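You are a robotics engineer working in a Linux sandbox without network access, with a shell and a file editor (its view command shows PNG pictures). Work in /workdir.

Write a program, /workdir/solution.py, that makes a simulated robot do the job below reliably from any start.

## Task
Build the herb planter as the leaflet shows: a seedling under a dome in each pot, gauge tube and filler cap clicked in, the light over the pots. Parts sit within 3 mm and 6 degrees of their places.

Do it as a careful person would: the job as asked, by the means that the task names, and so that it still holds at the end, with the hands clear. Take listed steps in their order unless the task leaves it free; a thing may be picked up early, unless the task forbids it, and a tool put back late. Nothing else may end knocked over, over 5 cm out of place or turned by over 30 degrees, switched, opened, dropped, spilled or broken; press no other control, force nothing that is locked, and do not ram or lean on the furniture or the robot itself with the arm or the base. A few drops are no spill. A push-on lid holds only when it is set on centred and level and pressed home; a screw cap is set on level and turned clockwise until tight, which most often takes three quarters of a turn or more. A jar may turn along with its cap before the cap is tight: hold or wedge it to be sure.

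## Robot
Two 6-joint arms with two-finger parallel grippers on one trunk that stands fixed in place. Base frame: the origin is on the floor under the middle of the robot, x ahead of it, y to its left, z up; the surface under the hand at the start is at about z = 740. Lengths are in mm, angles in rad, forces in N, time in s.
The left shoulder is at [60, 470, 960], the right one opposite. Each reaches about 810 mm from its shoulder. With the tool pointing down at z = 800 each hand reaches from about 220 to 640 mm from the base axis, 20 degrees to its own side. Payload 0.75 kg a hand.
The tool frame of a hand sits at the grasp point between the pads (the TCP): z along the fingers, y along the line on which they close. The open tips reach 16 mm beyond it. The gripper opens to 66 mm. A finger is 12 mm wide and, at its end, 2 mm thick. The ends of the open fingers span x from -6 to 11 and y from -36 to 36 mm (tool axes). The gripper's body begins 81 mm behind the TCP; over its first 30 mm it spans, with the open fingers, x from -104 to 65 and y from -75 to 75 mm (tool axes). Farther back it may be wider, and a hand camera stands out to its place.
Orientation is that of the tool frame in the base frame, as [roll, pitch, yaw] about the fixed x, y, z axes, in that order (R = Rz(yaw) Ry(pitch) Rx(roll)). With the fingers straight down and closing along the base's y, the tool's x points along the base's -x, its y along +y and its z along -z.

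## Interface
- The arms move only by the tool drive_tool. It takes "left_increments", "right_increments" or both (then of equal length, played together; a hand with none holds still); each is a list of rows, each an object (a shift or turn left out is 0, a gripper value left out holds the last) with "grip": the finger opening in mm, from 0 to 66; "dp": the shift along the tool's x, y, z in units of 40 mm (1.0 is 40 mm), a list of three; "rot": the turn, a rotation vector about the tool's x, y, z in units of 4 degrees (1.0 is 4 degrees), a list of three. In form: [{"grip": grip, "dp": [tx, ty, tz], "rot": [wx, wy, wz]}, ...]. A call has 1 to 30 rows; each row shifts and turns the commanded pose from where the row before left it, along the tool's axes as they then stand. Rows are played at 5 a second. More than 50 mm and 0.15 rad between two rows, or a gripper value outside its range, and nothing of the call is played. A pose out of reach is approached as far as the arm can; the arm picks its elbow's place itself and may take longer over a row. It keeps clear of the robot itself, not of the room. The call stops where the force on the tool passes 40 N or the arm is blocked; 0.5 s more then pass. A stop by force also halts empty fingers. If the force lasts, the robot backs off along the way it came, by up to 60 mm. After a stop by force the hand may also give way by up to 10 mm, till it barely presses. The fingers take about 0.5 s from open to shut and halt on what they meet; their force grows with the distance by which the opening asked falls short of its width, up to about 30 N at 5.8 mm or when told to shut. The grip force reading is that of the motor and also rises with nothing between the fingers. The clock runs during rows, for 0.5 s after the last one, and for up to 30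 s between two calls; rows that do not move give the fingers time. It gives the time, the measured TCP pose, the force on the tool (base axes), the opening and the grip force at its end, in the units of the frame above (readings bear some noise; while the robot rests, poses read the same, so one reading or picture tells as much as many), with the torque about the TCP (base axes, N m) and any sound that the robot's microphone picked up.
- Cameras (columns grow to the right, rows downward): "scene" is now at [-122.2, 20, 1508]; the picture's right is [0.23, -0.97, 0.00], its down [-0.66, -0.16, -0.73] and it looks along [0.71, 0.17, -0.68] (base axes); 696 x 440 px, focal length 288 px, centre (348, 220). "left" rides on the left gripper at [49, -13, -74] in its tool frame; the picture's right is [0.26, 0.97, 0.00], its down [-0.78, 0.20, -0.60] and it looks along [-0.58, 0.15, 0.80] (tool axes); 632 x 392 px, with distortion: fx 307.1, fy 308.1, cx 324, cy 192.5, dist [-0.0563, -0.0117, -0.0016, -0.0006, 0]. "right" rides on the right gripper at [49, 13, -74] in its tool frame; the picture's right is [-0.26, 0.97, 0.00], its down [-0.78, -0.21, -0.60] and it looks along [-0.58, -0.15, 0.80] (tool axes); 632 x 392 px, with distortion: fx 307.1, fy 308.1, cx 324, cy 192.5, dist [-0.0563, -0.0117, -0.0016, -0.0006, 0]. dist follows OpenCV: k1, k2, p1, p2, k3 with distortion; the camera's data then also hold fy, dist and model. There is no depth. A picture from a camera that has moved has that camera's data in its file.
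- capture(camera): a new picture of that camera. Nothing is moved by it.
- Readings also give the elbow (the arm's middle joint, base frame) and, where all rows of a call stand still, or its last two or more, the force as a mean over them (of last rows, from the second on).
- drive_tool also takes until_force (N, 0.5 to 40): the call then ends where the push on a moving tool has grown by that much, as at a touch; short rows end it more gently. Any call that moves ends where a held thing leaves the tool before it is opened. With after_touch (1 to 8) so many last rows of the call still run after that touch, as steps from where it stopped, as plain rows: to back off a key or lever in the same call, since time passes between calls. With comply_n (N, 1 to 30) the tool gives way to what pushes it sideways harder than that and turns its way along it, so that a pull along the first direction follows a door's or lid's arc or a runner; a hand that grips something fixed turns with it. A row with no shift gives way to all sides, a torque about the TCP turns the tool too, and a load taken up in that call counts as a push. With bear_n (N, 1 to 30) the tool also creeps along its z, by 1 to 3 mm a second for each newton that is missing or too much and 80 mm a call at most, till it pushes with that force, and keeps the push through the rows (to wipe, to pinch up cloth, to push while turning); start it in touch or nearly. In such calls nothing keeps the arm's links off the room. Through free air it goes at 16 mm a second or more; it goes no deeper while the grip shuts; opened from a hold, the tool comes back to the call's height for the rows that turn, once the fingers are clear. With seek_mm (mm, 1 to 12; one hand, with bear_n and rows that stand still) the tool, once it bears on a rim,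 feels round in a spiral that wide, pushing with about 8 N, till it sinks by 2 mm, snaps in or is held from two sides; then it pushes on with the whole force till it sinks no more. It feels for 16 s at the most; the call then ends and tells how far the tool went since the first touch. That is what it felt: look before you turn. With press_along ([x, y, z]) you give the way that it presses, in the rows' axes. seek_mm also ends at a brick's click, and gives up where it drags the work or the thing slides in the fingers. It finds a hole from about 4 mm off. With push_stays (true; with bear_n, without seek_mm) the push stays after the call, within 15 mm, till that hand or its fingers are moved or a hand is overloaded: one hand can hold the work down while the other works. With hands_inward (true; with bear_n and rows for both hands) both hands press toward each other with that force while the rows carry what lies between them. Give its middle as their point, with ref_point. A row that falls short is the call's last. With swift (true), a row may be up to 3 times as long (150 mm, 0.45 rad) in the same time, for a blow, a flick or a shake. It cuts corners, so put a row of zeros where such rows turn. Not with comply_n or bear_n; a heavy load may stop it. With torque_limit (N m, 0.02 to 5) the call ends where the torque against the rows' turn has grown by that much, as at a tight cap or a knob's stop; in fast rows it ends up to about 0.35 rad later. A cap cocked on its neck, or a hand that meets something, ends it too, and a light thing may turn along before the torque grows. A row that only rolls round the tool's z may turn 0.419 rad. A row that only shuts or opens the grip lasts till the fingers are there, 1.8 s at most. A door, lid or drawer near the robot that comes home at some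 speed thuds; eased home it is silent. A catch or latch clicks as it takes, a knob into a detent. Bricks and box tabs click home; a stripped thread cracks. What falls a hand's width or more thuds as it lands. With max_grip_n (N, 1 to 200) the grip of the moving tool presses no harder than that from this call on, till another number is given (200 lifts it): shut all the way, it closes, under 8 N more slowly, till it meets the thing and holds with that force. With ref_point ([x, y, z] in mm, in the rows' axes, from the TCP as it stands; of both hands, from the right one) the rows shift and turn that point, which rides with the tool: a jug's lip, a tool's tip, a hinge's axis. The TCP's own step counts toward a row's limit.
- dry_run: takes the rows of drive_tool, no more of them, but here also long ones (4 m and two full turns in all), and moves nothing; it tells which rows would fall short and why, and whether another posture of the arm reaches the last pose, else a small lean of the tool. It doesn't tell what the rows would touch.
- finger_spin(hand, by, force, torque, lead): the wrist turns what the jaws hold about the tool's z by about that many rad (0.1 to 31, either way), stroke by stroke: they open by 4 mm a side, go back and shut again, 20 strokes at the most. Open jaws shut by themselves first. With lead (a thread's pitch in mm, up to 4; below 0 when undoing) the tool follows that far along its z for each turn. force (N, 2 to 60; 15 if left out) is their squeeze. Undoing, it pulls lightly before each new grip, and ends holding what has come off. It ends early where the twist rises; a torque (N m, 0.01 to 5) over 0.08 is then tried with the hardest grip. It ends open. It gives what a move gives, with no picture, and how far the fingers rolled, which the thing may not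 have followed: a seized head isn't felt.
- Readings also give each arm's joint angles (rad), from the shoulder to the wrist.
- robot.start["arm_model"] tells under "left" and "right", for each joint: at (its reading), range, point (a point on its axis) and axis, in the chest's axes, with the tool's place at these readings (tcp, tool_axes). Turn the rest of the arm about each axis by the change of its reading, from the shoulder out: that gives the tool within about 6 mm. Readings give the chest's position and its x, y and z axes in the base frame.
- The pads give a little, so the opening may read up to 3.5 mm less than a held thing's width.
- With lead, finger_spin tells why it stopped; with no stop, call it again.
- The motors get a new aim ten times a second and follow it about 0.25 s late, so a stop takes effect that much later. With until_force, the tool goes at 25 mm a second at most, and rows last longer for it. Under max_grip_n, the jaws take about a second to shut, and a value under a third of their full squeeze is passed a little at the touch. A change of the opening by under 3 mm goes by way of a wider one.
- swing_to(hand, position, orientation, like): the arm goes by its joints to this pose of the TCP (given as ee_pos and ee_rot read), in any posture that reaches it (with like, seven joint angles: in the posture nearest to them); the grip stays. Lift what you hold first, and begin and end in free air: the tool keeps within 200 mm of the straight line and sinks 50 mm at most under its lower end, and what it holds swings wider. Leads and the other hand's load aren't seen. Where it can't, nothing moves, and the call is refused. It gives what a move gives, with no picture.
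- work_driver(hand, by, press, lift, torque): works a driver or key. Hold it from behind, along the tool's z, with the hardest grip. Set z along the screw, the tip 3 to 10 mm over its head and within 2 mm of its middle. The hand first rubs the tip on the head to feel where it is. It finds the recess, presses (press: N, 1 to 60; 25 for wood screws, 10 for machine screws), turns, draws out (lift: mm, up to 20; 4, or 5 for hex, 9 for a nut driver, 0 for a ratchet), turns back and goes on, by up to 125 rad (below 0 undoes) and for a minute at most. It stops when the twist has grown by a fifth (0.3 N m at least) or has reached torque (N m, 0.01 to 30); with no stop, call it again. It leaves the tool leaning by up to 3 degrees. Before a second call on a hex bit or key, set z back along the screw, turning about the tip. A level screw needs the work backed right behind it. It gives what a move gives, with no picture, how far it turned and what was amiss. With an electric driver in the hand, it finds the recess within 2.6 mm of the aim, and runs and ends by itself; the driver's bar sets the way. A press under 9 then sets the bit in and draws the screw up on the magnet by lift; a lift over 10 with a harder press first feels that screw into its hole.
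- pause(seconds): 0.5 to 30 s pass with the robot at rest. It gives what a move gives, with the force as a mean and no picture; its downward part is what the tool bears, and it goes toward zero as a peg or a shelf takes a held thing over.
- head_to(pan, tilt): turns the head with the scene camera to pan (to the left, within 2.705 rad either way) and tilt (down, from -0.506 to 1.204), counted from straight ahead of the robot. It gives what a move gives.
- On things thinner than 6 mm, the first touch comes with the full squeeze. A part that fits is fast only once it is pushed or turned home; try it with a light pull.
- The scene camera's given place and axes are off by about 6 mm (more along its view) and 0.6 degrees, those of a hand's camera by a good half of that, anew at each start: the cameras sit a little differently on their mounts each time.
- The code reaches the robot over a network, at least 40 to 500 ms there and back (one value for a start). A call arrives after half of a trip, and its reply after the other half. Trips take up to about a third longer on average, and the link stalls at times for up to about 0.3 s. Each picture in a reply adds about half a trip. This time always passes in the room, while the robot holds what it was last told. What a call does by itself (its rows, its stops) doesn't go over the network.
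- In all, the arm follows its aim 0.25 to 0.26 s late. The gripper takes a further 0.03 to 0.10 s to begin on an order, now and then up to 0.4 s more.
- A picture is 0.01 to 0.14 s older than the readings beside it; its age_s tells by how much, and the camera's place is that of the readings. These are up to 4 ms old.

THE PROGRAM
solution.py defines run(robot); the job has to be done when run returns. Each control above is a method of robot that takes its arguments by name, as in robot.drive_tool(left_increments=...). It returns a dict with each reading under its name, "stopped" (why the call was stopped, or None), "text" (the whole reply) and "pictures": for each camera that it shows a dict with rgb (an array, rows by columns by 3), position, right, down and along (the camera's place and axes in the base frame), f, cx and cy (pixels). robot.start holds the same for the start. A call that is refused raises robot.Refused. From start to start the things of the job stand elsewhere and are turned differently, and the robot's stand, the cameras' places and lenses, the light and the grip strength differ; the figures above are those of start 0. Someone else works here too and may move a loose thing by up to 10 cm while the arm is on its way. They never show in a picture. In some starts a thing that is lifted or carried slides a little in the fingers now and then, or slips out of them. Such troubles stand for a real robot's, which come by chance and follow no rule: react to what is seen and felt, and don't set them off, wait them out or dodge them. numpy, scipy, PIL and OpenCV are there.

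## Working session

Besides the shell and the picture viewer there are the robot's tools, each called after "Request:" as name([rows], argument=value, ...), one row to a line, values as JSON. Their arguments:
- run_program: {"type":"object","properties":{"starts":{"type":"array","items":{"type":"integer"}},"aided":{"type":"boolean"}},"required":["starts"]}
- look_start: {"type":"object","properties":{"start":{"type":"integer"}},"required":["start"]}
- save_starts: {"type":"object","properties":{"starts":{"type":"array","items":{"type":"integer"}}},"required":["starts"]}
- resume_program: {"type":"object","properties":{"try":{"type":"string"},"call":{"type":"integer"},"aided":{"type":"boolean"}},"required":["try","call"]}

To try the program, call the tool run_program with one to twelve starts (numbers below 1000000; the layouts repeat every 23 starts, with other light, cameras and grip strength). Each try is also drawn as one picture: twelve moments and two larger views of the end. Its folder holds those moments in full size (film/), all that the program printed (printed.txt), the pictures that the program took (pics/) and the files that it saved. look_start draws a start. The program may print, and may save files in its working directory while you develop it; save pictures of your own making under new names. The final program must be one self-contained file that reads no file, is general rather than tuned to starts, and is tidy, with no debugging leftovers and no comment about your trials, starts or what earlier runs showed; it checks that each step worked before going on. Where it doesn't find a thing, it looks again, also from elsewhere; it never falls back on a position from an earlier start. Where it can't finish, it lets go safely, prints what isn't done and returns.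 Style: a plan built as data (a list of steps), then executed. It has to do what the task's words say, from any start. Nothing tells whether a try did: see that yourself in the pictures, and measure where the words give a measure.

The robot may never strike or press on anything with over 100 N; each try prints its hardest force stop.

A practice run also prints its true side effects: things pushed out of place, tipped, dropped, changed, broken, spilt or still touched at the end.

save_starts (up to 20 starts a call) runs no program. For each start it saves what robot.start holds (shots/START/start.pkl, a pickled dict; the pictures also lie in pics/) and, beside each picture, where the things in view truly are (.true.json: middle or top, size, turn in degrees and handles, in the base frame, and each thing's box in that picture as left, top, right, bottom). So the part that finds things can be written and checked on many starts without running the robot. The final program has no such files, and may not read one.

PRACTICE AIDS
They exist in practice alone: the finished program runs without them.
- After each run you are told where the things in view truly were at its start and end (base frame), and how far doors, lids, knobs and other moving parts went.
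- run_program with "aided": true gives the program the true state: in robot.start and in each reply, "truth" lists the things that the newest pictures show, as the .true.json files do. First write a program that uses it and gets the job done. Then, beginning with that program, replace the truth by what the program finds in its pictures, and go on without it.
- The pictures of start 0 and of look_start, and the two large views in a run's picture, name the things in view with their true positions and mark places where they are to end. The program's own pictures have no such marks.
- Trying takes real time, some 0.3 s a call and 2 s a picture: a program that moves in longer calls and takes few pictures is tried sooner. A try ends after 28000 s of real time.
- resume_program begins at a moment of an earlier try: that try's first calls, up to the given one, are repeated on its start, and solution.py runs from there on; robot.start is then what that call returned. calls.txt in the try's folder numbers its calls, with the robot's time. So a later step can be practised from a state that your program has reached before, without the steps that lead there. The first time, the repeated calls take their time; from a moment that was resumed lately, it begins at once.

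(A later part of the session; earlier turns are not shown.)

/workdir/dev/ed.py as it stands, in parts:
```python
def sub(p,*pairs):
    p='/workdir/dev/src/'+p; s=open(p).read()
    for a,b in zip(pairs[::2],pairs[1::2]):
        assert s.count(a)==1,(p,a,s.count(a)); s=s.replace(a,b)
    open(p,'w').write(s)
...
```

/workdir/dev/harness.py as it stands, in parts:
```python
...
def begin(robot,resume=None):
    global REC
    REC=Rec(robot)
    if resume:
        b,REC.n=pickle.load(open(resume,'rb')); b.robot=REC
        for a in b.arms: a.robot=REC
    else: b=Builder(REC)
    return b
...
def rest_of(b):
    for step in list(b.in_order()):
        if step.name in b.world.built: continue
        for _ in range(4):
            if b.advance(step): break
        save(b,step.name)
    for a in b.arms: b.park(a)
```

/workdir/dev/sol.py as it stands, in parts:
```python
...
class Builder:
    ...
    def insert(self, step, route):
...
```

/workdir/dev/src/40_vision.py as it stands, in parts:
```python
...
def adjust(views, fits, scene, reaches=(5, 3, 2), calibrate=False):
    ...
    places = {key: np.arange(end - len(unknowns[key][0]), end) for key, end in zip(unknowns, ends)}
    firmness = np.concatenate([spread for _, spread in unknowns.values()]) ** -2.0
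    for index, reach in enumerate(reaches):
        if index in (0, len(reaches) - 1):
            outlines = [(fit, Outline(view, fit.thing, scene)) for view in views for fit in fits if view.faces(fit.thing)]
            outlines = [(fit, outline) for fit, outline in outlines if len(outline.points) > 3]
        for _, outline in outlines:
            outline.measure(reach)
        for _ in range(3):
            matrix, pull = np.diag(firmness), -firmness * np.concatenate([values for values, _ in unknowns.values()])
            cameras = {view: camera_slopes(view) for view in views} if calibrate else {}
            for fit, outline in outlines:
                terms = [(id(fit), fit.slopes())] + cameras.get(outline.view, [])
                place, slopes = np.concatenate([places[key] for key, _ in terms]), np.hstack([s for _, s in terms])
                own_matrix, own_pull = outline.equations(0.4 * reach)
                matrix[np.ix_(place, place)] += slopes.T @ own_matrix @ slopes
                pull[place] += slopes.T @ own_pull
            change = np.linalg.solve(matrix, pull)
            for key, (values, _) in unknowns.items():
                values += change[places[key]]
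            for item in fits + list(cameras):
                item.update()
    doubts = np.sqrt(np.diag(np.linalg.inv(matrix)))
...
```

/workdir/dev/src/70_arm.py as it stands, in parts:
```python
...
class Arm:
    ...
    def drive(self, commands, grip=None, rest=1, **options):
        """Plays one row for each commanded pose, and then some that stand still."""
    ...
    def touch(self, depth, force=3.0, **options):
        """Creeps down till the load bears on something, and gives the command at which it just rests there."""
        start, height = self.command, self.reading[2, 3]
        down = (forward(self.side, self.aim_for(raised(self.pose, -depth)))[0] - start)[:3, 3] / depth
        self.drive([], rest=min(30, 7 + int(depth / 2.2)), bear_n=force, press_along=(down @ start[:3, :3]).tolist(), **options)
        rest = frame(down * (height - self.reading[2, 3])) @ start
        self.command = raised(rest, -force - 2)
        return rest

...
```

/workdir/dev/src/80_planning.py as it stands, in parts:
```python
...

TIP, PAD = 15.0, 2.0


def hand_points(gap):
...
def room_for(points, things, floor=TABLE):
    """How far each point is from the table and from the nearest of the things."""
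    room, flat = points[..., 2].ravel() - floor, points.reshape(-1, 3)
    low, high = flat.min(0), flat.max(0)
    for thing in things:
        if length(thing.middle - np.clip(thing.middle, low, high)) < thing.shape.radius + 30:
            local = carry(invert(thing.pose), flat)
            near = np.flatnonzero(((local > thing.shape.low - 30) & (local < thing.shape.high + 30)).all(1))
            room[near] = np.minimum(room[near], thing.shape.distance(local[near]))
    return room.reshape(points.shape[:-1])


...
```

```bash
cd /workdir/dev; cat harness.py mock.py ed.py tr.sh vs.py build.py t40.py; cat ../solution.py
```

```text
import os; os.environ['OMP_NUM_THREADS']=os.environ['OPENBLAS_NUM_THREADS']='1'
import sys,pickle,time,glob; sys.path.insert(0,'/workdir/dev')
import sol; from sol import *
np.set_printoptions(suppress=True,linewidth=200,precision=1)
def draw(view,things,scene,z=1.5):
    im=view.rgb[...,::-1].copy(); m=view.layer('open'); im[(m==0)&(cv2.dilate(m,np.ones((3,3)))>0)]=(255,0,255)
    im=cv2.resize(im,None,fx=z,fy=z,interpolation=cv2.INTER_CUBIC)
    for t in things:
        o=Outline(view,t,scene)
        if not len(o.points): continue
        o.measure(2); ok=(o.strength>0)&(abs(o.misses())<1.1)
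        for u,k in zip((view.project(carry(t.pose,o.points))+.5)*z-.5,ok):
            cv2.circle(im,tuple(np.rint(u*8).astype(int).tolist()),8,(0,255,255) if k else (0,0,255),-1,cv2.LINE_AA,3)
    return im
CMD={}
class Rec:
    def __init__(s,robot,n=0):
        s.r=robot; s.start=robot.start; s.Refused=robot.Refused; s.n=n; s.truth={}; s.last=robot.start; s.file=open('trace.txt','w',buffering=1); s.pic=0; s.raw=[]
    def log(s,*a): print(*a,file=s.file)
    def __getattr__(s,name):
        def call(**kw):
            d=getattr(s.r,name)(**kw); s.n+=1
            if name=='capture':
                s.pic=s.n; s.truth=d.get('truth'); s.log(s.n,'capture',kw['camera'])
            else:
                s.last=d; s.raw.append((s.n,name,kw,{k:v for k,v in d.items() if k not in ('pictures','truth')},CMD.get('c'))); side=kw.get('hand') or ('left' if 'left_increments' in kw else 'right'); rows=kw.get(side+'_increments',[])
                extra=[l for l in d['text'].split('\n') if not l.startswith(('left_','right_','clock','chest','head pan')) and 'joints allow' not in l]
                s.log(s.n,'%.0fs'%d['clock'],side[0],len(rows),{k:(np.round(v,2).tolist()) for k,v in kw.items() if not k.endswith('increments') and k!='hand'} or '',np.array(d[side+'_ee_pos']),'F',np.array(d[side+'_contact_force']),'gap',d[side+'_finger_gap'],d[side+'_grip_force'],' | '.join(extra))
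            return d
        return call
REC=None
def log(*a): REC.log('   ',*a)
def save(b,name):
    r=b.robot; b.robot=None
    for a in b.arms:
        a.robot=None
        if a.view: a.view.forget()
    pickle.dump((b,r.n),open(f'cp_{name}.pkl'.replace(' ','_'),'wb')); b.robot=r
    for a in b.arms: a.robot=r
    pickle.dump(r.raw,open('raw.pkl','wb')); log('CHECKPOINT',name,r.n); print('checkpoint',name,r.n)
def begin(robot,resume=None):
    global REC
    REC=Rec(robot)
    if resume:
        b,REC.n=pickle.load(open(resume,'rb')); b.robot=REC
        for a in b.arms: a.robot=REC
    else: b=Builder(REC)
    return b
FITS={}
def dump(b,view,fit,tag):
    FITS.setdefault(REC.pic,[]).append(fit.thing)
    cv2.imwrite(f'v{REC.pic:04d}.jpg',draw(view,FITS[REC.pic],b.world.things))
    layers=view.layers; view.layers={}; pickle.dump((view,[(t.shape.name,t.pose) for t in b.world.things]),open(f'v{REC.pic:04d}.pkl','wb')); view.layers=layers
    t=fit.thing; tr=[x for x in REC.truth or [] if t.shape.name.split()[-1]==x['name'].split()[-1] or (t.shape is LAMP and x['name']=='grow light')]
    e=min((t.middle-x['centre'] for x in tr),key=length,default='')
    log(tag,t.shape.name,'step',fit.step[:3]/DEG,fit.step[3:],'doubt',fit.doubt[:3]/DEG,fit.doubt[3:],'rating %.2f seen %.0f'%(fit.rating,fit.seen),'vs truth',e)
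def wrap(cls,name,after):
    f=getattr(cls,name)
    def g(*a,**k):
        r=f(*a,**k); after(r,*a,**k); return r
    setattr(cls,name,g)
wrap(Builder,'refit',lambda fit,b,view,*a,**k:dump(b,view,fit,'refit'))
wrap(Builder,'fit_load',lambda fit,b,arm,view,*a,**k:dump(b,view,fit,'load'))
wrap(Arm,'nudge',lambda r,arm,pose,h:log('miss',arm.miss(raised(pose,h)),turn_of(arm.pose@invert(pose))/DEG))
_drive=Arm.drive
def drive(arm,*a,**k):
    CMD['c']=arm.command; return _drive(arm,*a,**k)
Arm.drive=drive
def show_route(r):
    t=r.start@r.grasp; e=r.end@r.grasp
    log('route %.1f'%r.cost,r.thing.shape.name,r.final,r.arm.side,'tilt %.0f'%(math.acos(-r.grasp[2,2])/DEG),'q',inverse(r.arm.side,t).round(2).tolist(),inverse(r.arm.side,e).round(2).tolist())
SH={s.name:s for s in STOCK}
def _shape(n): return SH[n]
Shape.__reduce__=lambda s:(_shape,(s.name,))
SH['footprint']=FOOTPRINT
sol.log,sol.dump,sol.show_route=log,dump,show_route

def rest_of(b):
    for step in list(b.in_order()):
        if step.name in b.world.built: continue
        for _ in range(4):
            if b.advance(step): break
        save(b,step.name)
    for a in b.arms: b.park(a)
# kinematic mock: perfect vision, checks limits and collisions
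from plan_draw import *
import traceback
START=pickle.load(open('/workdir/shots/0/start.pkl','rb'))
class Refused(Exception): pass
class Mock:
    Refused=Refused
    def __init__(s):
        s.start=START; s.pose={k:reading_of(START,k) for k in SHOULDER}; s.gap={k:66. for k in SHOULDER}; s.width=0; s.floor=0; s.t=0; s.n=0; s.pics=0; s.b=None; s.target=None; s.worst=[]; s.tag=''
        s.mount={k:invert(s.pose[k])@View(START['pictures'][k]).given for k in SHOULDER}
    def reply(s,text=''):
        d={'stopped':None,'text':text}; s.n+=1
        for k in SHOULDER: d[k+'_ee_pos']=s.pose[k][:3,3]; d[k+'_ee_rot']=Rotation.from_matrix(s.pose[k][:3,:3]).as_euler('xyz'); d[k+'_finger_gap']=s.gap[k]
        return d
    def check(s,k):
        arm=[a for a in s.b.arms if a.side==k][0]; p=s.pose[k]; q=inverse(k,p)
        span=length(wrist_of(p)-SHOULDER[k])
        if span>604 or q[1]>1.2217 or q[4]>2.2 or abs(q[[3,5]]).max()>3.05: s.worst.append((-99,s.tag,'limit',round(span),q.round(2).tolist()))
        others=[t for t in s.b.world.things if t is not arm.load and t is not s.target]
        r=room_for(carry(p,hand_points(s.gap[k])[0]),others).min()
        if r<0: s.worst.append((round(r,1),s.tag,'hand',p[:3,3].round().tolist()))
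        if arm.load and arm.load.shape is not TROUGH:
            r=room_for(carry(p@arm.hold,arm.load.shape.skin),others).min()
            if r<-2.5 and not s.tag.startswith(('deck','lamp','gauge')): s.worst.append((round(r,1),s.tag,'load',p[:3,3].round().tolist()))
        if s.last is not None and abs(q-s.last).max()>.45: s.worst.append((-98,s.tag,'jump',(q-s.last).round(2).tolist(),q.round(2).tolist()))
        s.last=q
    def drive_tool(s,bear_n=None,press_along=None,**kw):
        k='left' if 'left_increments' in kw else 'right'; rows=kw[k+'_increments']; assert 1<=len(rows)<=30,len(rows); s.last=None
        for r in rows:
            dp,ro=np.array(r['dp'])*40,np.array(r['rot'])*4*DEG
            assert length(dp)<=50 and length(ro)<=.15,(dp,ro)
            s.pose[k]=s.pose[k]@motion(np.r_[ro,dp])
            if 'grip' in r: s.gap[k]=r['grip'] or s.width
            if not s.pressing: s.check(k)
        if bear_n: s.pose[k]=raised(s.pose[k],-s.floor)
        s.t+=len(rows)*.2+.8
        return s.reply('snap')
    pressing=False
    def swing_to(s,hand,position,orientation): s.pose[hand]=frame(position,Rotation.from_euler('xyz',orientation).as_matrix()); s.t+=1.5; s.pressing=False; return s.reply()
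    def capture(s,camera):
        p=dict(START['pictures'][camera]); c=s.pose[camera]@s.mount[camera]; s.pics+=1
        p.update(position=c[:3,3],right=c[:3,0],down=c[:3,1],along=c[:3,2]); return {'pictures':{camera:p}}
def perfect(thing,views,scene,spread,anchor=None):
    f=Fit(thing,spread,anchor); o=Outline(views[0],thing,scene)
    f.seen=o.measure(2).support()[1] if len(o.points) else 0; f.agreed=(f.seen+3)*thing.shape.sharp
    if f.seen<15: M.worst.append((0,M.tag,'little seen',thing.shape.name,round(f.seen)))
    return f
sol.best_fit=perfect; sol.log=sol.dump=lambda *a:None
def show_route(r):
    M.width=r.grip.width; M.target=r.thing; M.out.append('%s %s%d:%.0f'%(r.thing.shape.name[:2],r.arm.side[0],round(math.asin(-invert(r.grasp)[0,2])/DEG),r.cost))
sol.show_route=show_route
def touch(arm,depth,force=2.0,**k):
    M.pressing=True; M.floor=depth-.5 if depth!=5 else 6; arm.drive([],rest=10,bear_n=2); arm.command=arm.reading; return arm.command
Arm.touch=touch; Arm.bent=lambda arm,f:np.eye(4)
for k in eval(sys.argv[1]):
    M=Mock(); M.out=[]; b=M.b=Builder(M); b.world=world(k); b.world.built['trough']=b.world.first(TROUGH); t0=time.time()
    try:
        for a in b.arms: M.pose[a.side]=a.command=a.reading=sided(a.side,*PARKED)
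        M.tag='site'
        for _ in range(7):
            if b.site_trough(): break
        for step in b.in_order():
            M.tag=step.name
            for _ in range(4):
                if b.advance(step): break
        for a in b.arms: b.park(a)
    except Exception: traceback.print_exc(limit=-3)
    print(k,'cpu %.0f sim %.0f calls %d pics %d'%(time.time()-t0,M.t,M.n,M.pics),len(M.out),'|'.join(M.out) if len(sys.argv)>2 else '')
    seen=set()
    for w in sorted(M.worst,key=lambda w:w[0]):
        if w[1:3] not in seen: seen.add(w[1:3]); print('    ',*w,flush=True)
def sub(p,*pairs):
    p='/workdir/dev/src/'+p; s=open(p).read()
    for a,b in zip(pairs[::2],pairs[1::2]):
        assert s.count(a)==1,(p,a,s.count(a)); s=s.replace(a,b)
    open(p,'w').write(s)
def cut(p,a,b,new):
    p='/workdir/dev/src/'+p; s=open(p).read(); i=s.index(a); j=s.index(b,i) if b else len(s)
    open(p,'w').write(s[:i]+new+s[j:])
#!/bin/bash
# tr.sh RUN from to
f=$(ls -d /workdir/runs/$1*|head -1)/trace.txt
awk -v a=$2 -v b=$3 '/^[0-9]/{n=$1} n>=a&&n<=b' $f | sed 's/stops so far: [0-9]*, the hardest at [0-9]* N//; s/(the readings are from after the stop)//; s/press_along/pa/' | awk '/^    miss/{printf " %s",$0; next}{printf "\n%s",$0}END{print ""}' | tr -s ' ' | cut -c1-${4:-330}
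import sys,cv2,glob
from show import sheet
run=glob.glob(f'/workdir/runs/{sys.argv[1]}*')[0]
ims=[]
for n in sys.argv[2:]:
    im=cv2.imread(f'{run}/v{int(n):04d}.jpg'); im=cv2.resize(im,None,fx=.78,fy=.78,interpolation=cv2.INTER_AREA) if len(sys.argv)>4 else im; cv2.putText(im,n,(5,20),0,.7,(0,255,0),2); ims.append(im)
sheet(ims,2 if len(ims)>2 else 1,'/tmp/v.png')
import glob,sys
src='\n\n'.join(open(f).read().rstrip('\n')+'\n' for f in sorted(glob.glob('/workdir/dev/src/*.py')))
open('/workdir/dev/sol.py','w').write(src)
from plan_draw import *
class FA:
    def __init__(s,side): s.side=side; s.calibration=Calibration(side,np.eye(4))
arms=[FA('right'),FA('left')]
def tl(r): return '%s%d:%.1f'%(r.arm.side[0],round(math.asin((invert(r.grasp)[:3,2]@np.array([1,0,0]))*-1)/DEG),r.cost) if r else 'NONE'
for k in map(int,sys.argv[1:]):
    W=world(k); W0=world(k); t0=time.time(); tr=W.first(TROUGH); W.built['trough']=tr; out=[]; n=0
    for _ in range(10):
        r=find_siting_move(arms,W)
        if not r: break
        out.append(r.thing.shape.name[:2].upper()+' '+tl(r)); r.thing.pose=r.end; n+=1
    out.append('(%d %d %d) %.0fs'%(*tr.pose[:2,3],yaw_of(tr.pose)/DEG,time.time()-t0))
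    for shape,steps in itertools.groupby(PLAN,lambda s:s.shape):
      for st in sorted(steps,key=lambda s:-length((W.built[s.on].pose@s.seat)[:3,3]-SHOULDER['right'])):
        seat=W.built[st.on].pose@st.seat
        for _ in range(5):
            r=find_move(arms,W,W.loose(st.shape),raised(seat,st.drop)@turns_of(st.shape),st.clear+14-st.drop)
            out.append((st.name[:2] if not r or r.final else r.thing.shape.name[:2].upper())+' '+tl(r)); n+=1
            if not r or r.final: break
            r.thing.pose=r.end
        t=r.thing if r and r.final else W.loose(st.shape)[0]
        t.pose=seat; W.built[st.name]=t
    print(k,'%.0fs'%(time.time()-t0),n,'|'.join(out),flush=True)
import sys; sys.path.insert(0,'/workdir/dev')
from harness import *
def run(robot):
    rest_of(begin(robot,'/workdir/runs/022_start0/cp_site.pkl'))
```

```bash
cd /workdir/dev; ./tr.sh 026 112 125; ls /workdir/runs/026_start0
```

```text
112 248s r 21 [ 172.9 -554.2 1018.1] F [ 4. -1.1 2.3] gap 17.9 0.1 
113 252s l 18 [349.6 533.2 934. ] F [-4.9 -0.3 0.4] gap 57.8 0.1 
114 257s l 18 [473.2 337.8 840.6] F [0.5 0.3 2.3] gap 57.8 0.1 
115 capture left
 refit deck step [0. 0. 0.1] [0. 0.1 0. ] doubt [0.1 0.1 0.1] [0.1 0.1 0.3] rating 1.01 seen 273 vs truth [ 1.1 -1.5 4. ]
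116 260s l 9 [474.6 344.8 808.5] F [-5.8 1.2 2.7] gap 40.7 0.0 
117 262s l 7 [483.8 344.2 812.2] F [ 1.1 -0.1 3. ] gap 40.7 0.0 miss [ 3.9 -0. 2.3] [-0.3 -0.5 -0.1]
118 capture left
 refit deck step [ 0. 0. -0.3] [ 0.4 -0.6 0. ] doubt [0.1 0.1 0.1] [0.2 0.1 0.3] rating 0.97 seen 293 vs truth [ 1.5 -2.1 4. ]
119 264s l 6 [480.7 344.7 802. ] F [-1.4 0.8 0.9] gap 40.7 0.0 miss [ 0.5 1.1 -0.9] [-0.1 -0.1 0. ]
120 266s l 7 [480.2 342.3 781.1] F [0.2 0.4 2.1] gap 40.7 0.0 miss [ 0. -1.1 0.8] [-0. -0.1 -0.1]
121 268s l 3 [480. 342.3 781. ] F [1.9 0. 4.2] gap 25.5 29.9 
122 270s l 9 [475.1 343.6 801.1] F [-0.1 -0.8 -6.3] gap 25.5 30.0 
123 276s l 24 [276.1 101.8 867.7] F [ 0.2 2.5 -2.4] gap 25.5 29.7 stops so far: 1 | stopped in row 24 (left hand): the arm was blocked; the commanded pose is now the measured one
calls.txt
film
film.png
pics
printed.txt
solution.py
trace.txt
v0115.jpg
v0115.pkl
v0118.jpg
v0118.pkl
```

View /workdir/runs/026_start0/film.png

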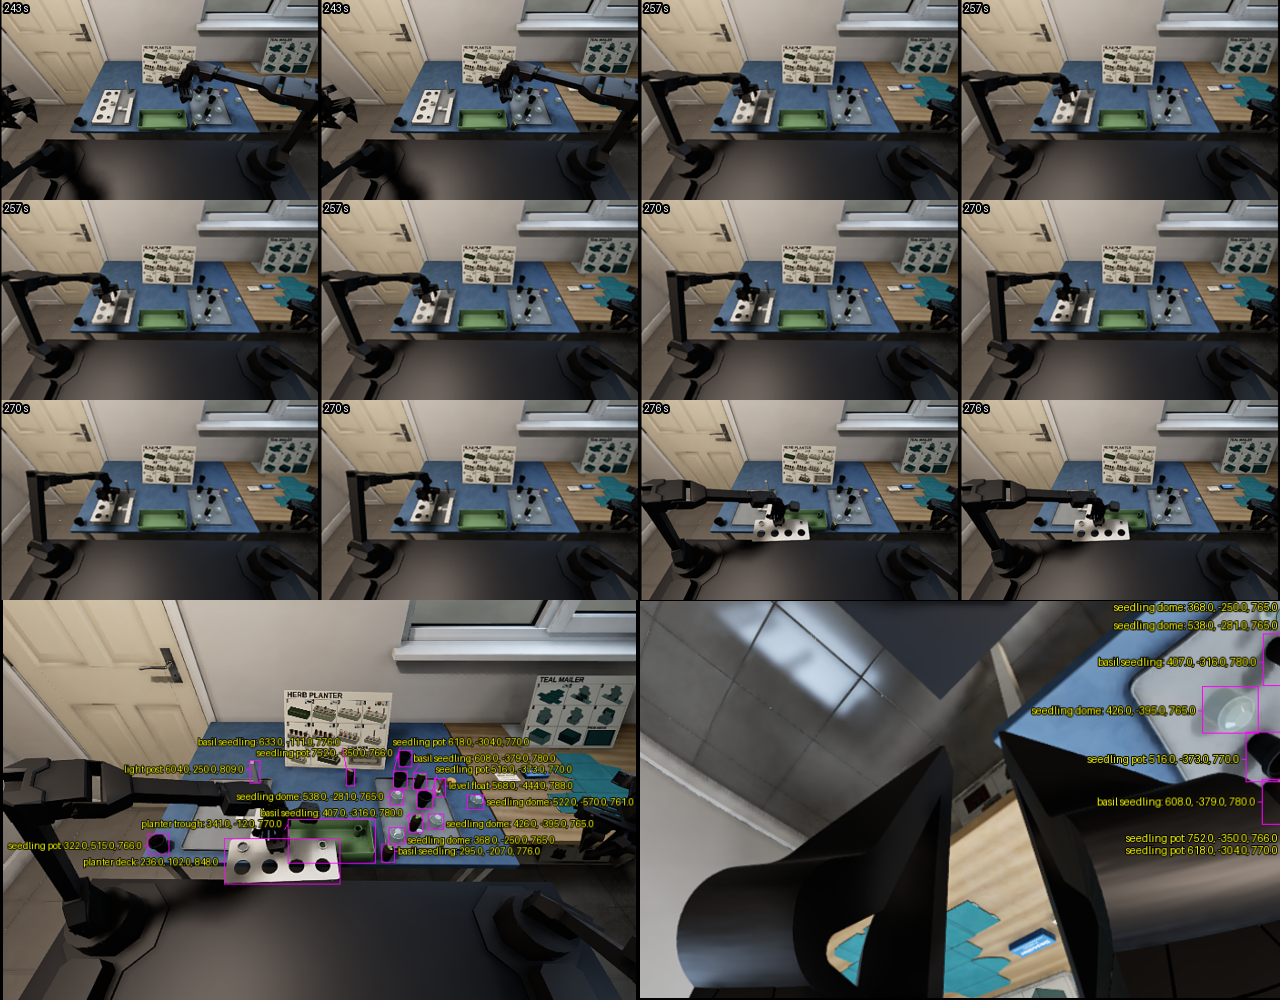

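```bash
cd /workdir/dev; python - <<'E'
from ed import *
sub('80_planning.py','TIP, PAD = 15.0, 2.0\n','TIP, PAD = 15.0, 2.0\nSTAND = np.array([195.0, 845.0])\n',
'''    """How far each point is from the table and from the nearest of the things."""
    room, flat = points[..., 2].ravel() - floor, points.reshape(-1, 3)
''','''    """How far each point is from the table, from the robot's own stand and from the nearest of the things."""
    flat = points.reshape(-1, 3)
    room = np.minimum(flat[:, 2] - floor, (flat[:, ::2] - STAND).max(1))
''')
E
python build.py; grep -n "room_for" src/*.py | cut -c1-170
```

```text
src/80_planning.py:21:def room_for(points, things, floor=TABLE):
src/80_planning.py:55:    room = np.min([(room_for(points + rise * UP, things) - needs).min(1) for rise in rises], 0)
src/80_planning.py:146:        room = room_for(placed(np.array(ends[:1] + arm.way(ends)), points), world.without(arm.load), TABLE + 60 * bool(world.lost))
src/80_planning.py:249:    least = min(15, room_for(carry(trough.pose, outline), fixed, -np.inf).min() - 1)
src/80_planning.py:256:        if room_for(carry(way[-1], outline), fixed, -np.inf).min() > 15 and room_for(placed(way, outline), fixed, -np.inf).min() > least:
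src/90_build.py:104:            if strain(arm, pose) < np.inf and room_for(points, others).min() > 14:
```

Request:
resume_program(try="022_start0", call=111, aided=true)

```text
start 0: the program crashed; ended at 508 s after 121 calls; force stops 0; side effects: planter float is still touched; picture: runs/027_start0/film.png
truly, at the start (base frame, mm): planter trough middle [522.0, -31.0, 770.0], turned -91.0 degrees; planter deck middle [480.0, 384.0, 763.0], turned 180.0 degrees; seedling pot middle [376.0, -125.0, 766.0], turned -120.0 degrees; basil seedling middle [608.0, -379.0, 780.0], turned -98.0 degrees; seedling dome middle [538.0, -281.0, 765.0], turned -110.0 degrees; seedling pot middle [752.0, -350.0, 766.0], turned -96.0 degrees; basil seedling middle [295.0, -207.0, 776.0], turned -163.0 degrees; seedling dome middle [522.0, -570.0, 761.0], turned 11.0 degrees; seedling pot middle [385.0, 115.0, 766.0], turned 65.0 degrees; basil seedling middle [407.0, -316.0, 780.0], turned 133.0 degrees; seedling dome middle [368.0, -250.0, 765.0], turned -9.0 degrees; seedling pot middle [618.0, -304.0, 770.0], turned 21.0 degrees; basil seedling middle [633.0, -111.0, 776.0], turned -130.0 degrees; seedling dome middle [426.0, -395.0, 765.0], turned -2.0 degrees; level float middle [568.0, -444.0, 788.0], turned -91.0 degrees; light post middle [604.0, 250.0, 809.0], turned -90.0 degrees
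truly, at the end (base frame, mm): planter trough middle [341.0, -12.0, 770.0], turned -89.0 degrees; planter deck middle [341.0, -11.0, 812.0], turned -89.0 degrees; seedling pot middle [516.0, -373.0, 770.0], turned -150.0 degrees; basil seedling middle [608.0, -379.0, 780.0], turned -98.0 degrees; seedling dome middle [538.0, -281.0, 765.0], turned -110.0 degrees; seedling pot middle [752.0, -350.0, 766.0], turned -96.0 degrees; basil seedling middle [295.0, -207.0, 776.0], turned -163.0 degrees; seedling dome middle [522.0, -570.0, 761.0], turned 11.0 degrees; seedling pot middle [322.0, 515.0, 766.0], turned 148.0 degrees; basil seedling middle [407.0, -316.0, 780.0], turned 133.0 degrees; seedling dome middle [368.0, -250.0, 765.0], turned -9.0 degrees; seedling pot middle [618.0, -304.0, 770.0], turned 21.0 degrees; seedling dome middle [426.0, -395.0, 765.0], turned -2.0 degrees; level float middle [384.0, -122.0, 868.0], turned -71.0 degrees; light post middle [604.0, 250.0, 809.0], turned -90.0 degrees; grow light middle [437.0, 250.0, 757.0], turned 0.0 degrees
checkpoint deck 136
Traceback (most recent call last):
  File "solution.py", line 4, in run
    rest_of(begin(robot,'/workdir/runs/022_start0/cp_site.pkl'))
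    ~~~~~~~^^^^^^^^^^^^^^^^^^^^^^^^^^^^^^^^^^^^^^^^^^^^^^^^^^^^^
  File "/workdir/dev/harness.py", line 82, in rest_of
    if b.advance(step): break
       ~~~~~~~~~^^^^^^
  File "/workdir/dev/sol.py", line 1793, in advance
    self.insert(step, route)
    ~~~~~~~~~~~^^^^^^^^^^^^^
  File "/workdir/dev/sol.py", line 1729, in insert
    self.seat(arm, step, seat, tool)
    ~~~~~~~~~^^^^^^^^^^^^^^^^^^^^^^^
  File "/workdir/dev/sol.py", line 1757, in seat
    raise Trouble(f"the {step.name} does not go into its seat")
sol.Trouble: the float does not go into its seat
```

```bash
cd /workdir/dev; ./tr.sh 027 123 190 260
```

```text
123 276s l 24 [379.2 158.9 858.9] F [ 1.4 -0.2 1.4] gap 25.5 29.7 
124 capture left
 load deck step [-0. 0.5 0. ] [-0.9 0. 0.7] doubt [0.2 0.1 0.1] [0.1 0.1 0.2] rating 0.89 seen 243 vs truth [ 0.9 -0.9 4. ]
 refit trough step [0. 0. 0.2] [-0.7 -2.2 0. ] doubt [0.1 0.1 0.2] [0.3 0.6 0.5] rating 1.03 seen 56 vs truth [ 0.1 -3. 0. ]
125 280s l 11 [377.8 -14. 851.8] F [ 1.4 -2.1 -0.1] gap 25.5 30.2 
126 282s l 7 [382.1 -11.8 846.5] F [-0.7 1.4 -0.8] gap 25.5 30.2 miss [ 1.8 2.8 -4.1] [ 0.4 -0.1 0.2]
127 capture left
 load deck step [0. 0.5 0.1] [-0.9 0.1 0.6] doubt [0.2 0.1 0.1] [0.1 0.1 0.3] rating 0.87 seen 242 vs truth [ 0.3 -1.7 3.2]
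 refit trough step [0. 0. 0.] [0. 0. 0.] doubt [0.1 0.1 0.3] [0.4 0.9 0.7] rating 0.73 seen 9 vs truth [ 0.1 -3. 0. ]
128 285s l 7 [381.5 -13.9 844.6] F [ 0.7 -0.9 -0.8] gap 25.5 30.6 miss [1.2 0.3 2.7] [-0.2 0. 0.2]
129 287s l 7 [380. -14.5 842.7] F [ 0.6 -1.6 0.4] gap 25.5 30.0 miss [-0.3 -0. 0.4] [ 0. -0.1 0. ]
130 290s l 12 {'bear_n': 3.0, 'pa': [0.11, -0.04, 0.99]} [380.8 -14.6 830.8] F [-0.3 1.5 4.5] gap 25.5 30.3 
 touched [0.7 0.1 1.3]
131 292s l 4 [380.1 -13.3 830.5] F [-2.5 5.4 -1.9] gap 25.5 29.9 
 rested [-0.2 1.6 1.1]
132 293s l 3 [379. -13.1 830.6] F [-4.5 6. 0.3] gap 33.4 0.1 
133 296s l 9 [379.3 -17. 856.8] F [ 0.3 -1.8 -4.2] gap 33.4 0.0 
134 296s l 0 {'position': [379.3, -17.0, 871.8], 'orientation': [3.11, 0.11, 1.53]} [377. -13.2 860.1] F [-5.9 9.1 -0.8] gap 33.4 0.0 
135 299s l 10 [ 349.8 68.8 1011.8] F [ 7. -10. 2.7] gap 33.4 0.1 
136 capture left
 refit deck step [ 0. 0. -0.2] [0.1 2.3 0. ] doubt [0.1 0.1 0.1] [0.2 0.3 0.5] rating 1.04 seen 274 vs truth [ 0.2 -1.7 4. ]
 seated deck step [0.1 0.1 0. ] [-0. 0.1 -0.1] doubt [0.2 0.3 0.1] [0.1 0.2 0.3] rating 1.04 seen 275 vs truth [ 0.2 -1.7 3.9]
 free deck step [0.2 0.3 0. ] [-0.1 0. -0.3] doubt [0.3 0.6 0.1] [0.2 0.3 0.7] rating 1.04 seen 274 vs truth [ 0.3 -1.8 3.7]
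 CHECKPOINT deck 136
 route 0.0 float True right tilt 0 q [0.05, 0.68, 1.3, -0.0, 1.15, 0.05] [0.82, 0.57, 1.51, 0.0, 1.06, 0.28]
137 305s l 22 [ 164.7 564.7 1021.1] F [2.7 1.2 1.3] gap 33.4 0.1 
138 309s r 16 [ 554.2 -439.7 898.8] F [1.1 0.1 1.8] gap 17.9 0.0 
139 capture right
 refit float step [0. 0. 0.] [-0.9 -0.1 0. ] doubt [0.1 0.1 0. ] [0.4 0.2 0.9] rating 1.05 seen 49 vs truth [-1.3 -1.2 -0.1]
140 311s r 6 [ 565.6 -444.5 860. ] F [-4.2 -0.4 1.8] gap 20.5 0.1 
141 314s r 7 [ 568.9 -445.3 862.2] F [-5.2 -0.7 1.3] gap 20.5 0.1 miss [ 0.2 -1.5 0.3] [-0. -0.1 -0. ]
142 capture right
 refit float step [0. 0. 0.] [0.1 0.5 0. ] doubt [0.1 0.1 0. ] [0.3 0.1 0.8] rating 1.06 seen 56 vs truth [-1.2 -0.7 -0.1]
143 316s r 6 [ 569.8 -442.5 856.4] F [ 0.7 -0.2 2.8] gap 20.5 0.0 miss [1.1 0.8 1.5] [-0.1 -0.5 0.2]
144 318s r 7 [ 568.8 -444. 834.2] F [-1.6 -0.7 2.4] gap 20.5 0.0 miss [-0. -0.7 -0.4] [ 0.2 0. -0.2]
145 319s r 3 [ 568.7 -443.9 833.6] F [-2.7 -1.1 2.4] gap 4.6 29.6 
146 322s r 9 [ 566.5 -442.6 853.1] F [ 1.2 0.1 -4.5] gap 4.6 29.4 
147 327s r 19 [ 381.6 -127. 915.6] F [3.7 3.8 0.9] gap 4.6 30.0 
148 capture right
 load float step [ 0.1 -1.4 0. ] [1. 0.1 0.9] doubt [0.3 0.8 1. ] [1. 0.3 1.3] rating 1.06 seen 53 vs truth [-0.9 -1.8 -0.4]
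 refit deck step [ 0. 0. -0.] [-0.4 -0.2 0. ] doubt [0.1 0.1 0.1] [0.1 0.2 0.3] rating 1.00 seen 368 vs truth [-0.2 -1.9 4. ]
149 329s r 6 [ 382. -125.7 915.9] F [0.4 0.6 2.3] gap 4.6 29.9 
150 332s r 7 [ 385.3 -127.1 912.8] F [1.1 0.7 2.6] gap 4.6 29.5 miss [ 1.2 -1.7 -0.1] [ 0.2 0.3 -0.2]
151 capture right
 load float step [ 0.1 -1.6 0. ] [1.1 0.1 1.1] doubt [0.3 0.7 1. ] [0.9 0.3 1.3] rating 1.05 seen 53 vs truth [-0.4 -2.4 0.1]
 refit deck step [ 0. 0. -0.] [0.3 0.1 0. ] doubt [0.1 0.1 0.1] [0.1 0.2 0.3] rating 0.97 seen 354 vs truth [ 0.1 -1.8 4. ]
152 334s r 6 [ 384.5 -124.6 905.8] F [-0.7 -2.1 1.3] gap 4.6 30.5 miss [-0. 0.1 -0.7] [-0.2 0.2 0.1]
153 340s r 30 {'bear_n': 3.0, 'pa': [-0.05, -0.01, 1.0]} [ 385.2 -124.3 851.1] F [ 2.1 -0.1 2.7] gap 4.6 30.3 
 touched [ 0.4 0.6 16. ]
154 342s r 6 [ 384.6 -125.2 849. ] F [ 0.6 -0.8 1.1] gap 4.6 29.9 
 pressed 6 [-0.3 -0.3 13.9]
155 344s r 4 [ 383.5 -125.9 848.9] F [-1.3 -3.1 -0.2] gap 4.6 30.2 
 rested [-1.7 -1.3 13.8]
156 capture right
 load float step [-0.6 -0.6 -0. ] [ 0.1 -0. -0.4] doubt [0.5 0.6 1. ] [1.1 0.3 1.6] rating 0.72 seen 17 vs truth [-1.7 -2. 0.7]
 refit deck step [ 0. 0. -0.] [-0. 0.1 0. ] doubt [0.1 0.1 0.1] [0.1 0.1 0.2] rating 0.83 seen 261 vs truth [ 0.1 -1.8 4. ]
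157 348s r 15 [ 383.7 -123.8 918.3] F [ 1.3 1.3 -3.3] gap 4.6 30.1 
158 349s r 0 {'position': [383.7, -123.8, 933.3], 'orientation': [3.14, -0.07, -2.6]} [ 380.9 -126.4 923.4] F [-4.1 -3.6 -1.1] gap 4.6 30.1 
159 351s r 9 [ 386.7 -123.7 917.9] F [1.2 1.4 2. ] gap 4.6 30.1 miss [3.1 2.1 5.9] [ 0.6 -0.4 -0. ]
160 capture right
 load float step [ 0.1 -3.2 0. ] [0.9 0.1 0.7] doubt [0.3 0.7 1. ] [1. 0.3 1.4] rating 0.97 seen 52 vs truth [-0.1 -2. 0.4]
 refit deck step [0. 0. 0.] [0.2 0.3 0. ] doubt [0.1 0.1 0.1] [0.1 0.2 0.3] rating 0.99 seen 358 vs truth [ 0.3 -1.5 4. ]
161 354s r 7 [ 384.6 -124.7 907.6] F [-0.6 0.4 3.1] gap 4.6 29.7 miss [1. 0. 1.4] [ 0.1 -0.4 -0. ]
162 356s r 7 [ 383.4 -124.8 905.6] F [-0.8 -0.5 0.9] gap 4.6 29.8 miss [-1.5 -0.5 -0.8] [-0.2 0.4 0.2]
163 358s r 7 [ 384.3 -124.6 904.3] F [-2.3 -2.2 0.7] gap 4.6 29.9 miss [ 0.6 0.2 -1.7] [ 0. -0.1 -0.3]
164 360s r 7 [ 384.6 -124.4 908.1] F [1.4 1.2 2.5] gap 4.6 30.2 miss [0.7 0.4 2.7] [ 0.2 -0.2 0.3]
165 362s r 7 [ 385.1 -124.7 906.4] F [-2.6 -2.9 -0.8] gap 4.6 30.2 miss [ 0.3 -0.5 -0.8] [-0.1 0.2 -0.1]
166 364s r 7 [ 384.3 -123.6 905.2] F [ 0. -0.8 0.8] gap 4.6 29.6 miss [-0.1 1.2 -1.1] [ 0. -0. 0.]
167 366s r 7 [ 384. -123.9 905.6] F [-0.8 -1.3 0.7] gap 4.6 30.1 miss [-0.2 0.1 -0.1] [-0. -0.1 -0.1]
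168 373s r 30 {'bear_n': 3.0, 'pa': [-0.08, -0.02, 1.0]} [ 384.7 -124.1 858.5] F [1.8 0.3 2.9] gap 4.6 29.5 
 touched [ 0.4 0.6 23.7]
169 375s r 6 [ 383.7 -125.2 856.1] F [0.2 1. 2. ] gap 4.6 30.0 
 pressed 6 [-1. -1. 21.3]
170 376s r 4 [ 383.3 -125.9 856. ] F [-0.4 -0.4 1.1] gap 4.6 29.8 
 rested [-1.8 -1.8 21.2]
171 capture right
 load float step [ 0.5 -1.5 -0. ] [-1.2 -0. -0.4] doubt [0.4 0.5 1. ] [1. 0.3 1.4] rating 0.74 seen 22 vs truth [ 0.1 -2.2 0.5]
 refit deck step [0. 0. 0.1] [0.1 0.2 0. ] doubt [0.1 0.1 0.1] [0.1 0.1 0.2] rating 0.89 seen 267 vs truth [ 0.3 -1.3 4. ]
172 380s r 14 [ 384.6 -123.4 917.7] F [ 1.3 1.3 -4.1] gap 4.6 30.6 
173 381s r 0 {'position': [384.6, -123.4, 932.7], 'orientation': [3.13, -0.1, -2.6]} [ 382.1 -125.9 923. ] F [-4.2 -4.2 -2.5] gap 4.6 30.5 
174 383s r 8 [ 387. -123.6 916.3] F [-1.1 -1.4 1. ] gap 4.6 29.8 miss [3.7 2. 4.6] [ 0.7 -0.6 -0.2]
175 capture right
 load float step [ 0.1 -4.3 0. ] [ 0.8 0.1 -0. ] doubt [0.3 0.8 1. ] [1. 0.3 1.3] rating 0.98 seen 50 vs truth [-0.1 -1.9 0.6]
 refit deck step [ 0. 0. -0.] [-0.2 -0. 0. ] doubt [0.1 0.1 0.1] [0.1 0.2 0.3] rating 0.99 seen 369 vs truth [ 0.2 -1.3 4. ]
176 386s r 7 [ 385.2 -124.4 906. ] F [-1.6 -1.3 1.2] gap 4.6 30.3 miss [ 0.1 -0.3 0.4] [-0.2 0. 0.1]
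177 393s r 30 {'bear_n': 3.0, 'pa': [-0.1, -0.01, 0.99]} [ 385.6 -124. 856.8] F [ 0.1 -0.2 2.2] gap 4.6 29.9 
 touched [ 1. 0.3 22.6]
178 394s r 6 [ 384. -125. 854.1] F [1.5 0.8 3.1] gap 4.6 30.1 
 pressed 6 [-1. -1.2 19.9]
179 396s r 4 [ 384. -125.1 854. ] F [-0.6 -1.3 0.2] gap 4.6 29.7 
 rested [-1.2 -1.4 19.8]
180 capture right
 load float step [-1.1 0.5 0. ] [ 0.6 0.1 -0.1] doubt [0.5 1.7 1. ] [1.5 0.4 1.9] rating 0.71 seen 15 vs truth [-4.2 -2.8 1.7]
 refit deck step [0. 0. 0.] [0.4 0.1 0. ] doubt [0.1 0.1 0.1] [0.1 0.1 0.2] rating 0.87 seen 264 vs truth [ 0.6 -1.2 4. ]
181 400s r 14 [ 384.8 -123.7 916.6] F [ 1.7 1.5 -3.9] gap 4.6 29.6 
182 401s r 0 {'position': [384.8, -123.7, 931.6], 'orientation': [3.14, -0.12, -2.59]} [ 382.6 -125.8 922.2] F [-3.1 -3.5 -1.5] gap 4.6 29.6 
183 403s r 9 [ 386.4 -124.3 915.1] F [-3.4 -4.4 0.1] gap 4.6 30.3 miss [2.8 0.5 4. ] [ 0.3 -0.3 0.1]
184 capture right
 load float step [-0.8 0.9 0. ] [-1.7 -0. -0.1] doubt [0.3 0.7 1. ] [1. 0.3 1.5] rating 0.77 seen 56 vs truth [-2.4 -2.6 1.6]
 refit deck step [ 0. 0. -0.] [-0.2 -0. 0. ] doubt [0.1 0.1 0.1] [0.1 0.2 0.3] rating 1.02 seen 372 vs truth [ 0.4 -1.3 4. ]
185 407s r 11 [ 382. -125. 904.1] F [-3.6 -4.1 1.2] gap 4.6 30.2 miss [-0.5 -0.2 -1. ] [-0.1 0. -0.3]
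186 409s r 7 [ 383.4 -125.2 907.1] F [-1.1 -2.8 1.3] gap 4.6 30.2 miss [ 1.2 -0.5 2.1] [-0.1 -0.1 0.3]
187 411s r 7 [ 383.1 -124.2 906.5] F [0.9 0.8 2.6] gap 4.6 30.0 miss [0.6 1.5 0.8] [ 0.5 -0.2 -0.1]
188 413s r 7 [ 382. -124. 903.8] F [-2.8 -4.5 1.3] gap 4.6 30.2 miss [-1.4 0.1 -1.9] [-0.2 0.4 0.1]
189 415s r 7 [ 382.6 -125.2 906.5] F [0.8 0.4 3.2] gap 4.6 29.9 miss [ 1. -0.4 2.1] [ 0.2 -0.3 0. ]
190 417s r 7 [ 381.9 -124.9 904.9] F [-1.6 -2.2 1.1] gap 4.6 29.9 miss [-0.9 0.1 -0.8] [0.1 0.1 0. ]
```

```bash
cd /workdir/dev; python - <<'E'
from ed import *
sub('70_arm.py','''        self.drive([], rest=min(30, 7 + int(depth / 2.2)), bear_n=force, press_along=(down @ start[:3, :3]).tolist(), **options)
''','''        for _ in range(3):
            before = self.reading[2, 3]
            rows = min(30, 7 + int((depth - height + before) / 1.8))
            self.drive([], rest=rows, bear_n=force, press_along=(down @ start[:3, :3]).tolist(), **options)
            if rows < 30 or before - self.reading[2, 3] < 30:
                break
''')
E
python build.py; cat > ../solution.py <<'E'
import sys; sys.path.insert(0,'/workdir/dev')
from harness import *
def run(robot):
    rest_of(begin(robot,'/workdir/runs/027_start0/cp_deck.pkl'))
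E
```

```text
(no output)
```

Request:
resume_program(try="027_start0", call=136, aided=true)

```text
start 0: the program crashed; ended at 600 s after 145 calls; force stops 0; side effects: none; picture: runs/028_start0/film.png
truly, at the start (base frame, mm): planter trough middle [522.0, -31.0, 770.0], turned -91.0 degrees; planter deck middle [480.0, 384.0, 763.0], turned 180.0 degrees; seedling pot middle [376.0, -125.0, 766.0], turned -120.0 degrees; basil seedling middle [608.0, -379.0, 780.0], turned -98.0 degrees; seedling dome middle [538.0, -281.0, 765.0], turned -110.0 degrees; seedling pot middle [752.0, -350.0, 766.0], turned -96.0 degrees; basil seedling middle [295.0, -207.0, 776.0], turned -163.0 degrees; seedling dome middle [522.0, -570.0, 761.0], turned 11.0 degrees; seedling pot middle [385.0, 115.0, 766.0], turned 65.0 degrees; basil seedling middle [407.0, -316.0, 780.0], turned 133.0 degrees; seedling dome middle [368.0, -250.0, 765.0], turned -9.0 degrees; seedling pot middle [618.0, -304.0, 770.0], turned 21.0 degrees; basil seedling middle [633.0, -111.0, 776.0], turned -130.0 degrees; seedling dome middle [426.0, -395.0, 765.0], turned -2.0 degrees; level float middle [568.0, -444.0, 788.0], turned -91.0 degrees; light post middle [604.0, 250.0, 809.0], turned -90.0 degrees
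truly, at the end (base frame, mm): planter trough middle [341.0, -12.0, 770.0], turned -89.0 degrees; planter deck middle [341.0, -12.0, 812.0], turned -89.0 degrees; seedling pot middle [319.0, 24.0, 789.0], turned -109.0 degrees; basil seedling middle [608.0, -379.0, 780.0], turned -98.0 degrees; seedling dome middle [538.0, -281.0, 765.0], turned -110.0 degrees; seedling pot middle [752.0, -350.0, 766.0], turned -96.0 degrees; basil seedling middle [295.0, -207.0, 776.0], turned -163.0 degrees; seedling dome middle [522.0, -570.0, 761.0], turned 11.0 degrees; seedling pot middle [317.0, 96.0, 789.0], turned 60.0 degrees; basil seedling middle [407.0, -316.0, 780.0], turned 133.0 degrees; seedling dome middle [368.0, -250.0, 765.0], turned -9.0 degrees; seedling pot middle [543.0, -333.0, 770.0], turned 22.0 degrees; basil seedling middle [633.0, -111.0, 776.0], turned -130.0 degrees; seedling dome middle [427.0, -395.0, 765.0], turned -2.0 degrees; level float middle [380.0, -123.0, 790.0], turned -61.0 degrees; light post middle [604.0, 250.0, 809.0], turned -90.0 degrees
checkpoint float 166
checkpoint filler cap 197
checkpoint gauge tube 227
checkpoint pot 1 251
checkpoint pot 2 276
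Traceback (most recent call last):
  File "solution.py", line 4, in run
    rest_of(begin(robot,'/workdir/runs/027_start0/cp_deck.pkl'))
    ~~~~~~~^^^^^^^^^^^^^^^^^^^^^^^^^^^^^^^^^^^^^^^^^^^^^^^^^^^^^
  File "/workdir/dev/harness.py", line 82, in rest_of
    if b.advance(step): break
       ~~~~~~~~~^^^^^^
  File "/workdir/dev/sol.py", line 1794, in advance
    self.pick(route)
    ~~~~~~~~~^^^^^^^
  File "/workdir/dev/sol.py", line 1670, in pick
    self.confirm(arm.look(), thing, 3.0)
    ~~~~~~~~~~~~^^^^^^^^^^^^^^^^^^^^^^^^
  File "/workdir/dev/sol.py", line 1619, in confirm
    raise Trouble(f"the {thing.shape.name} is not where it was")
sol.Trouble: the pot is not where it was
```

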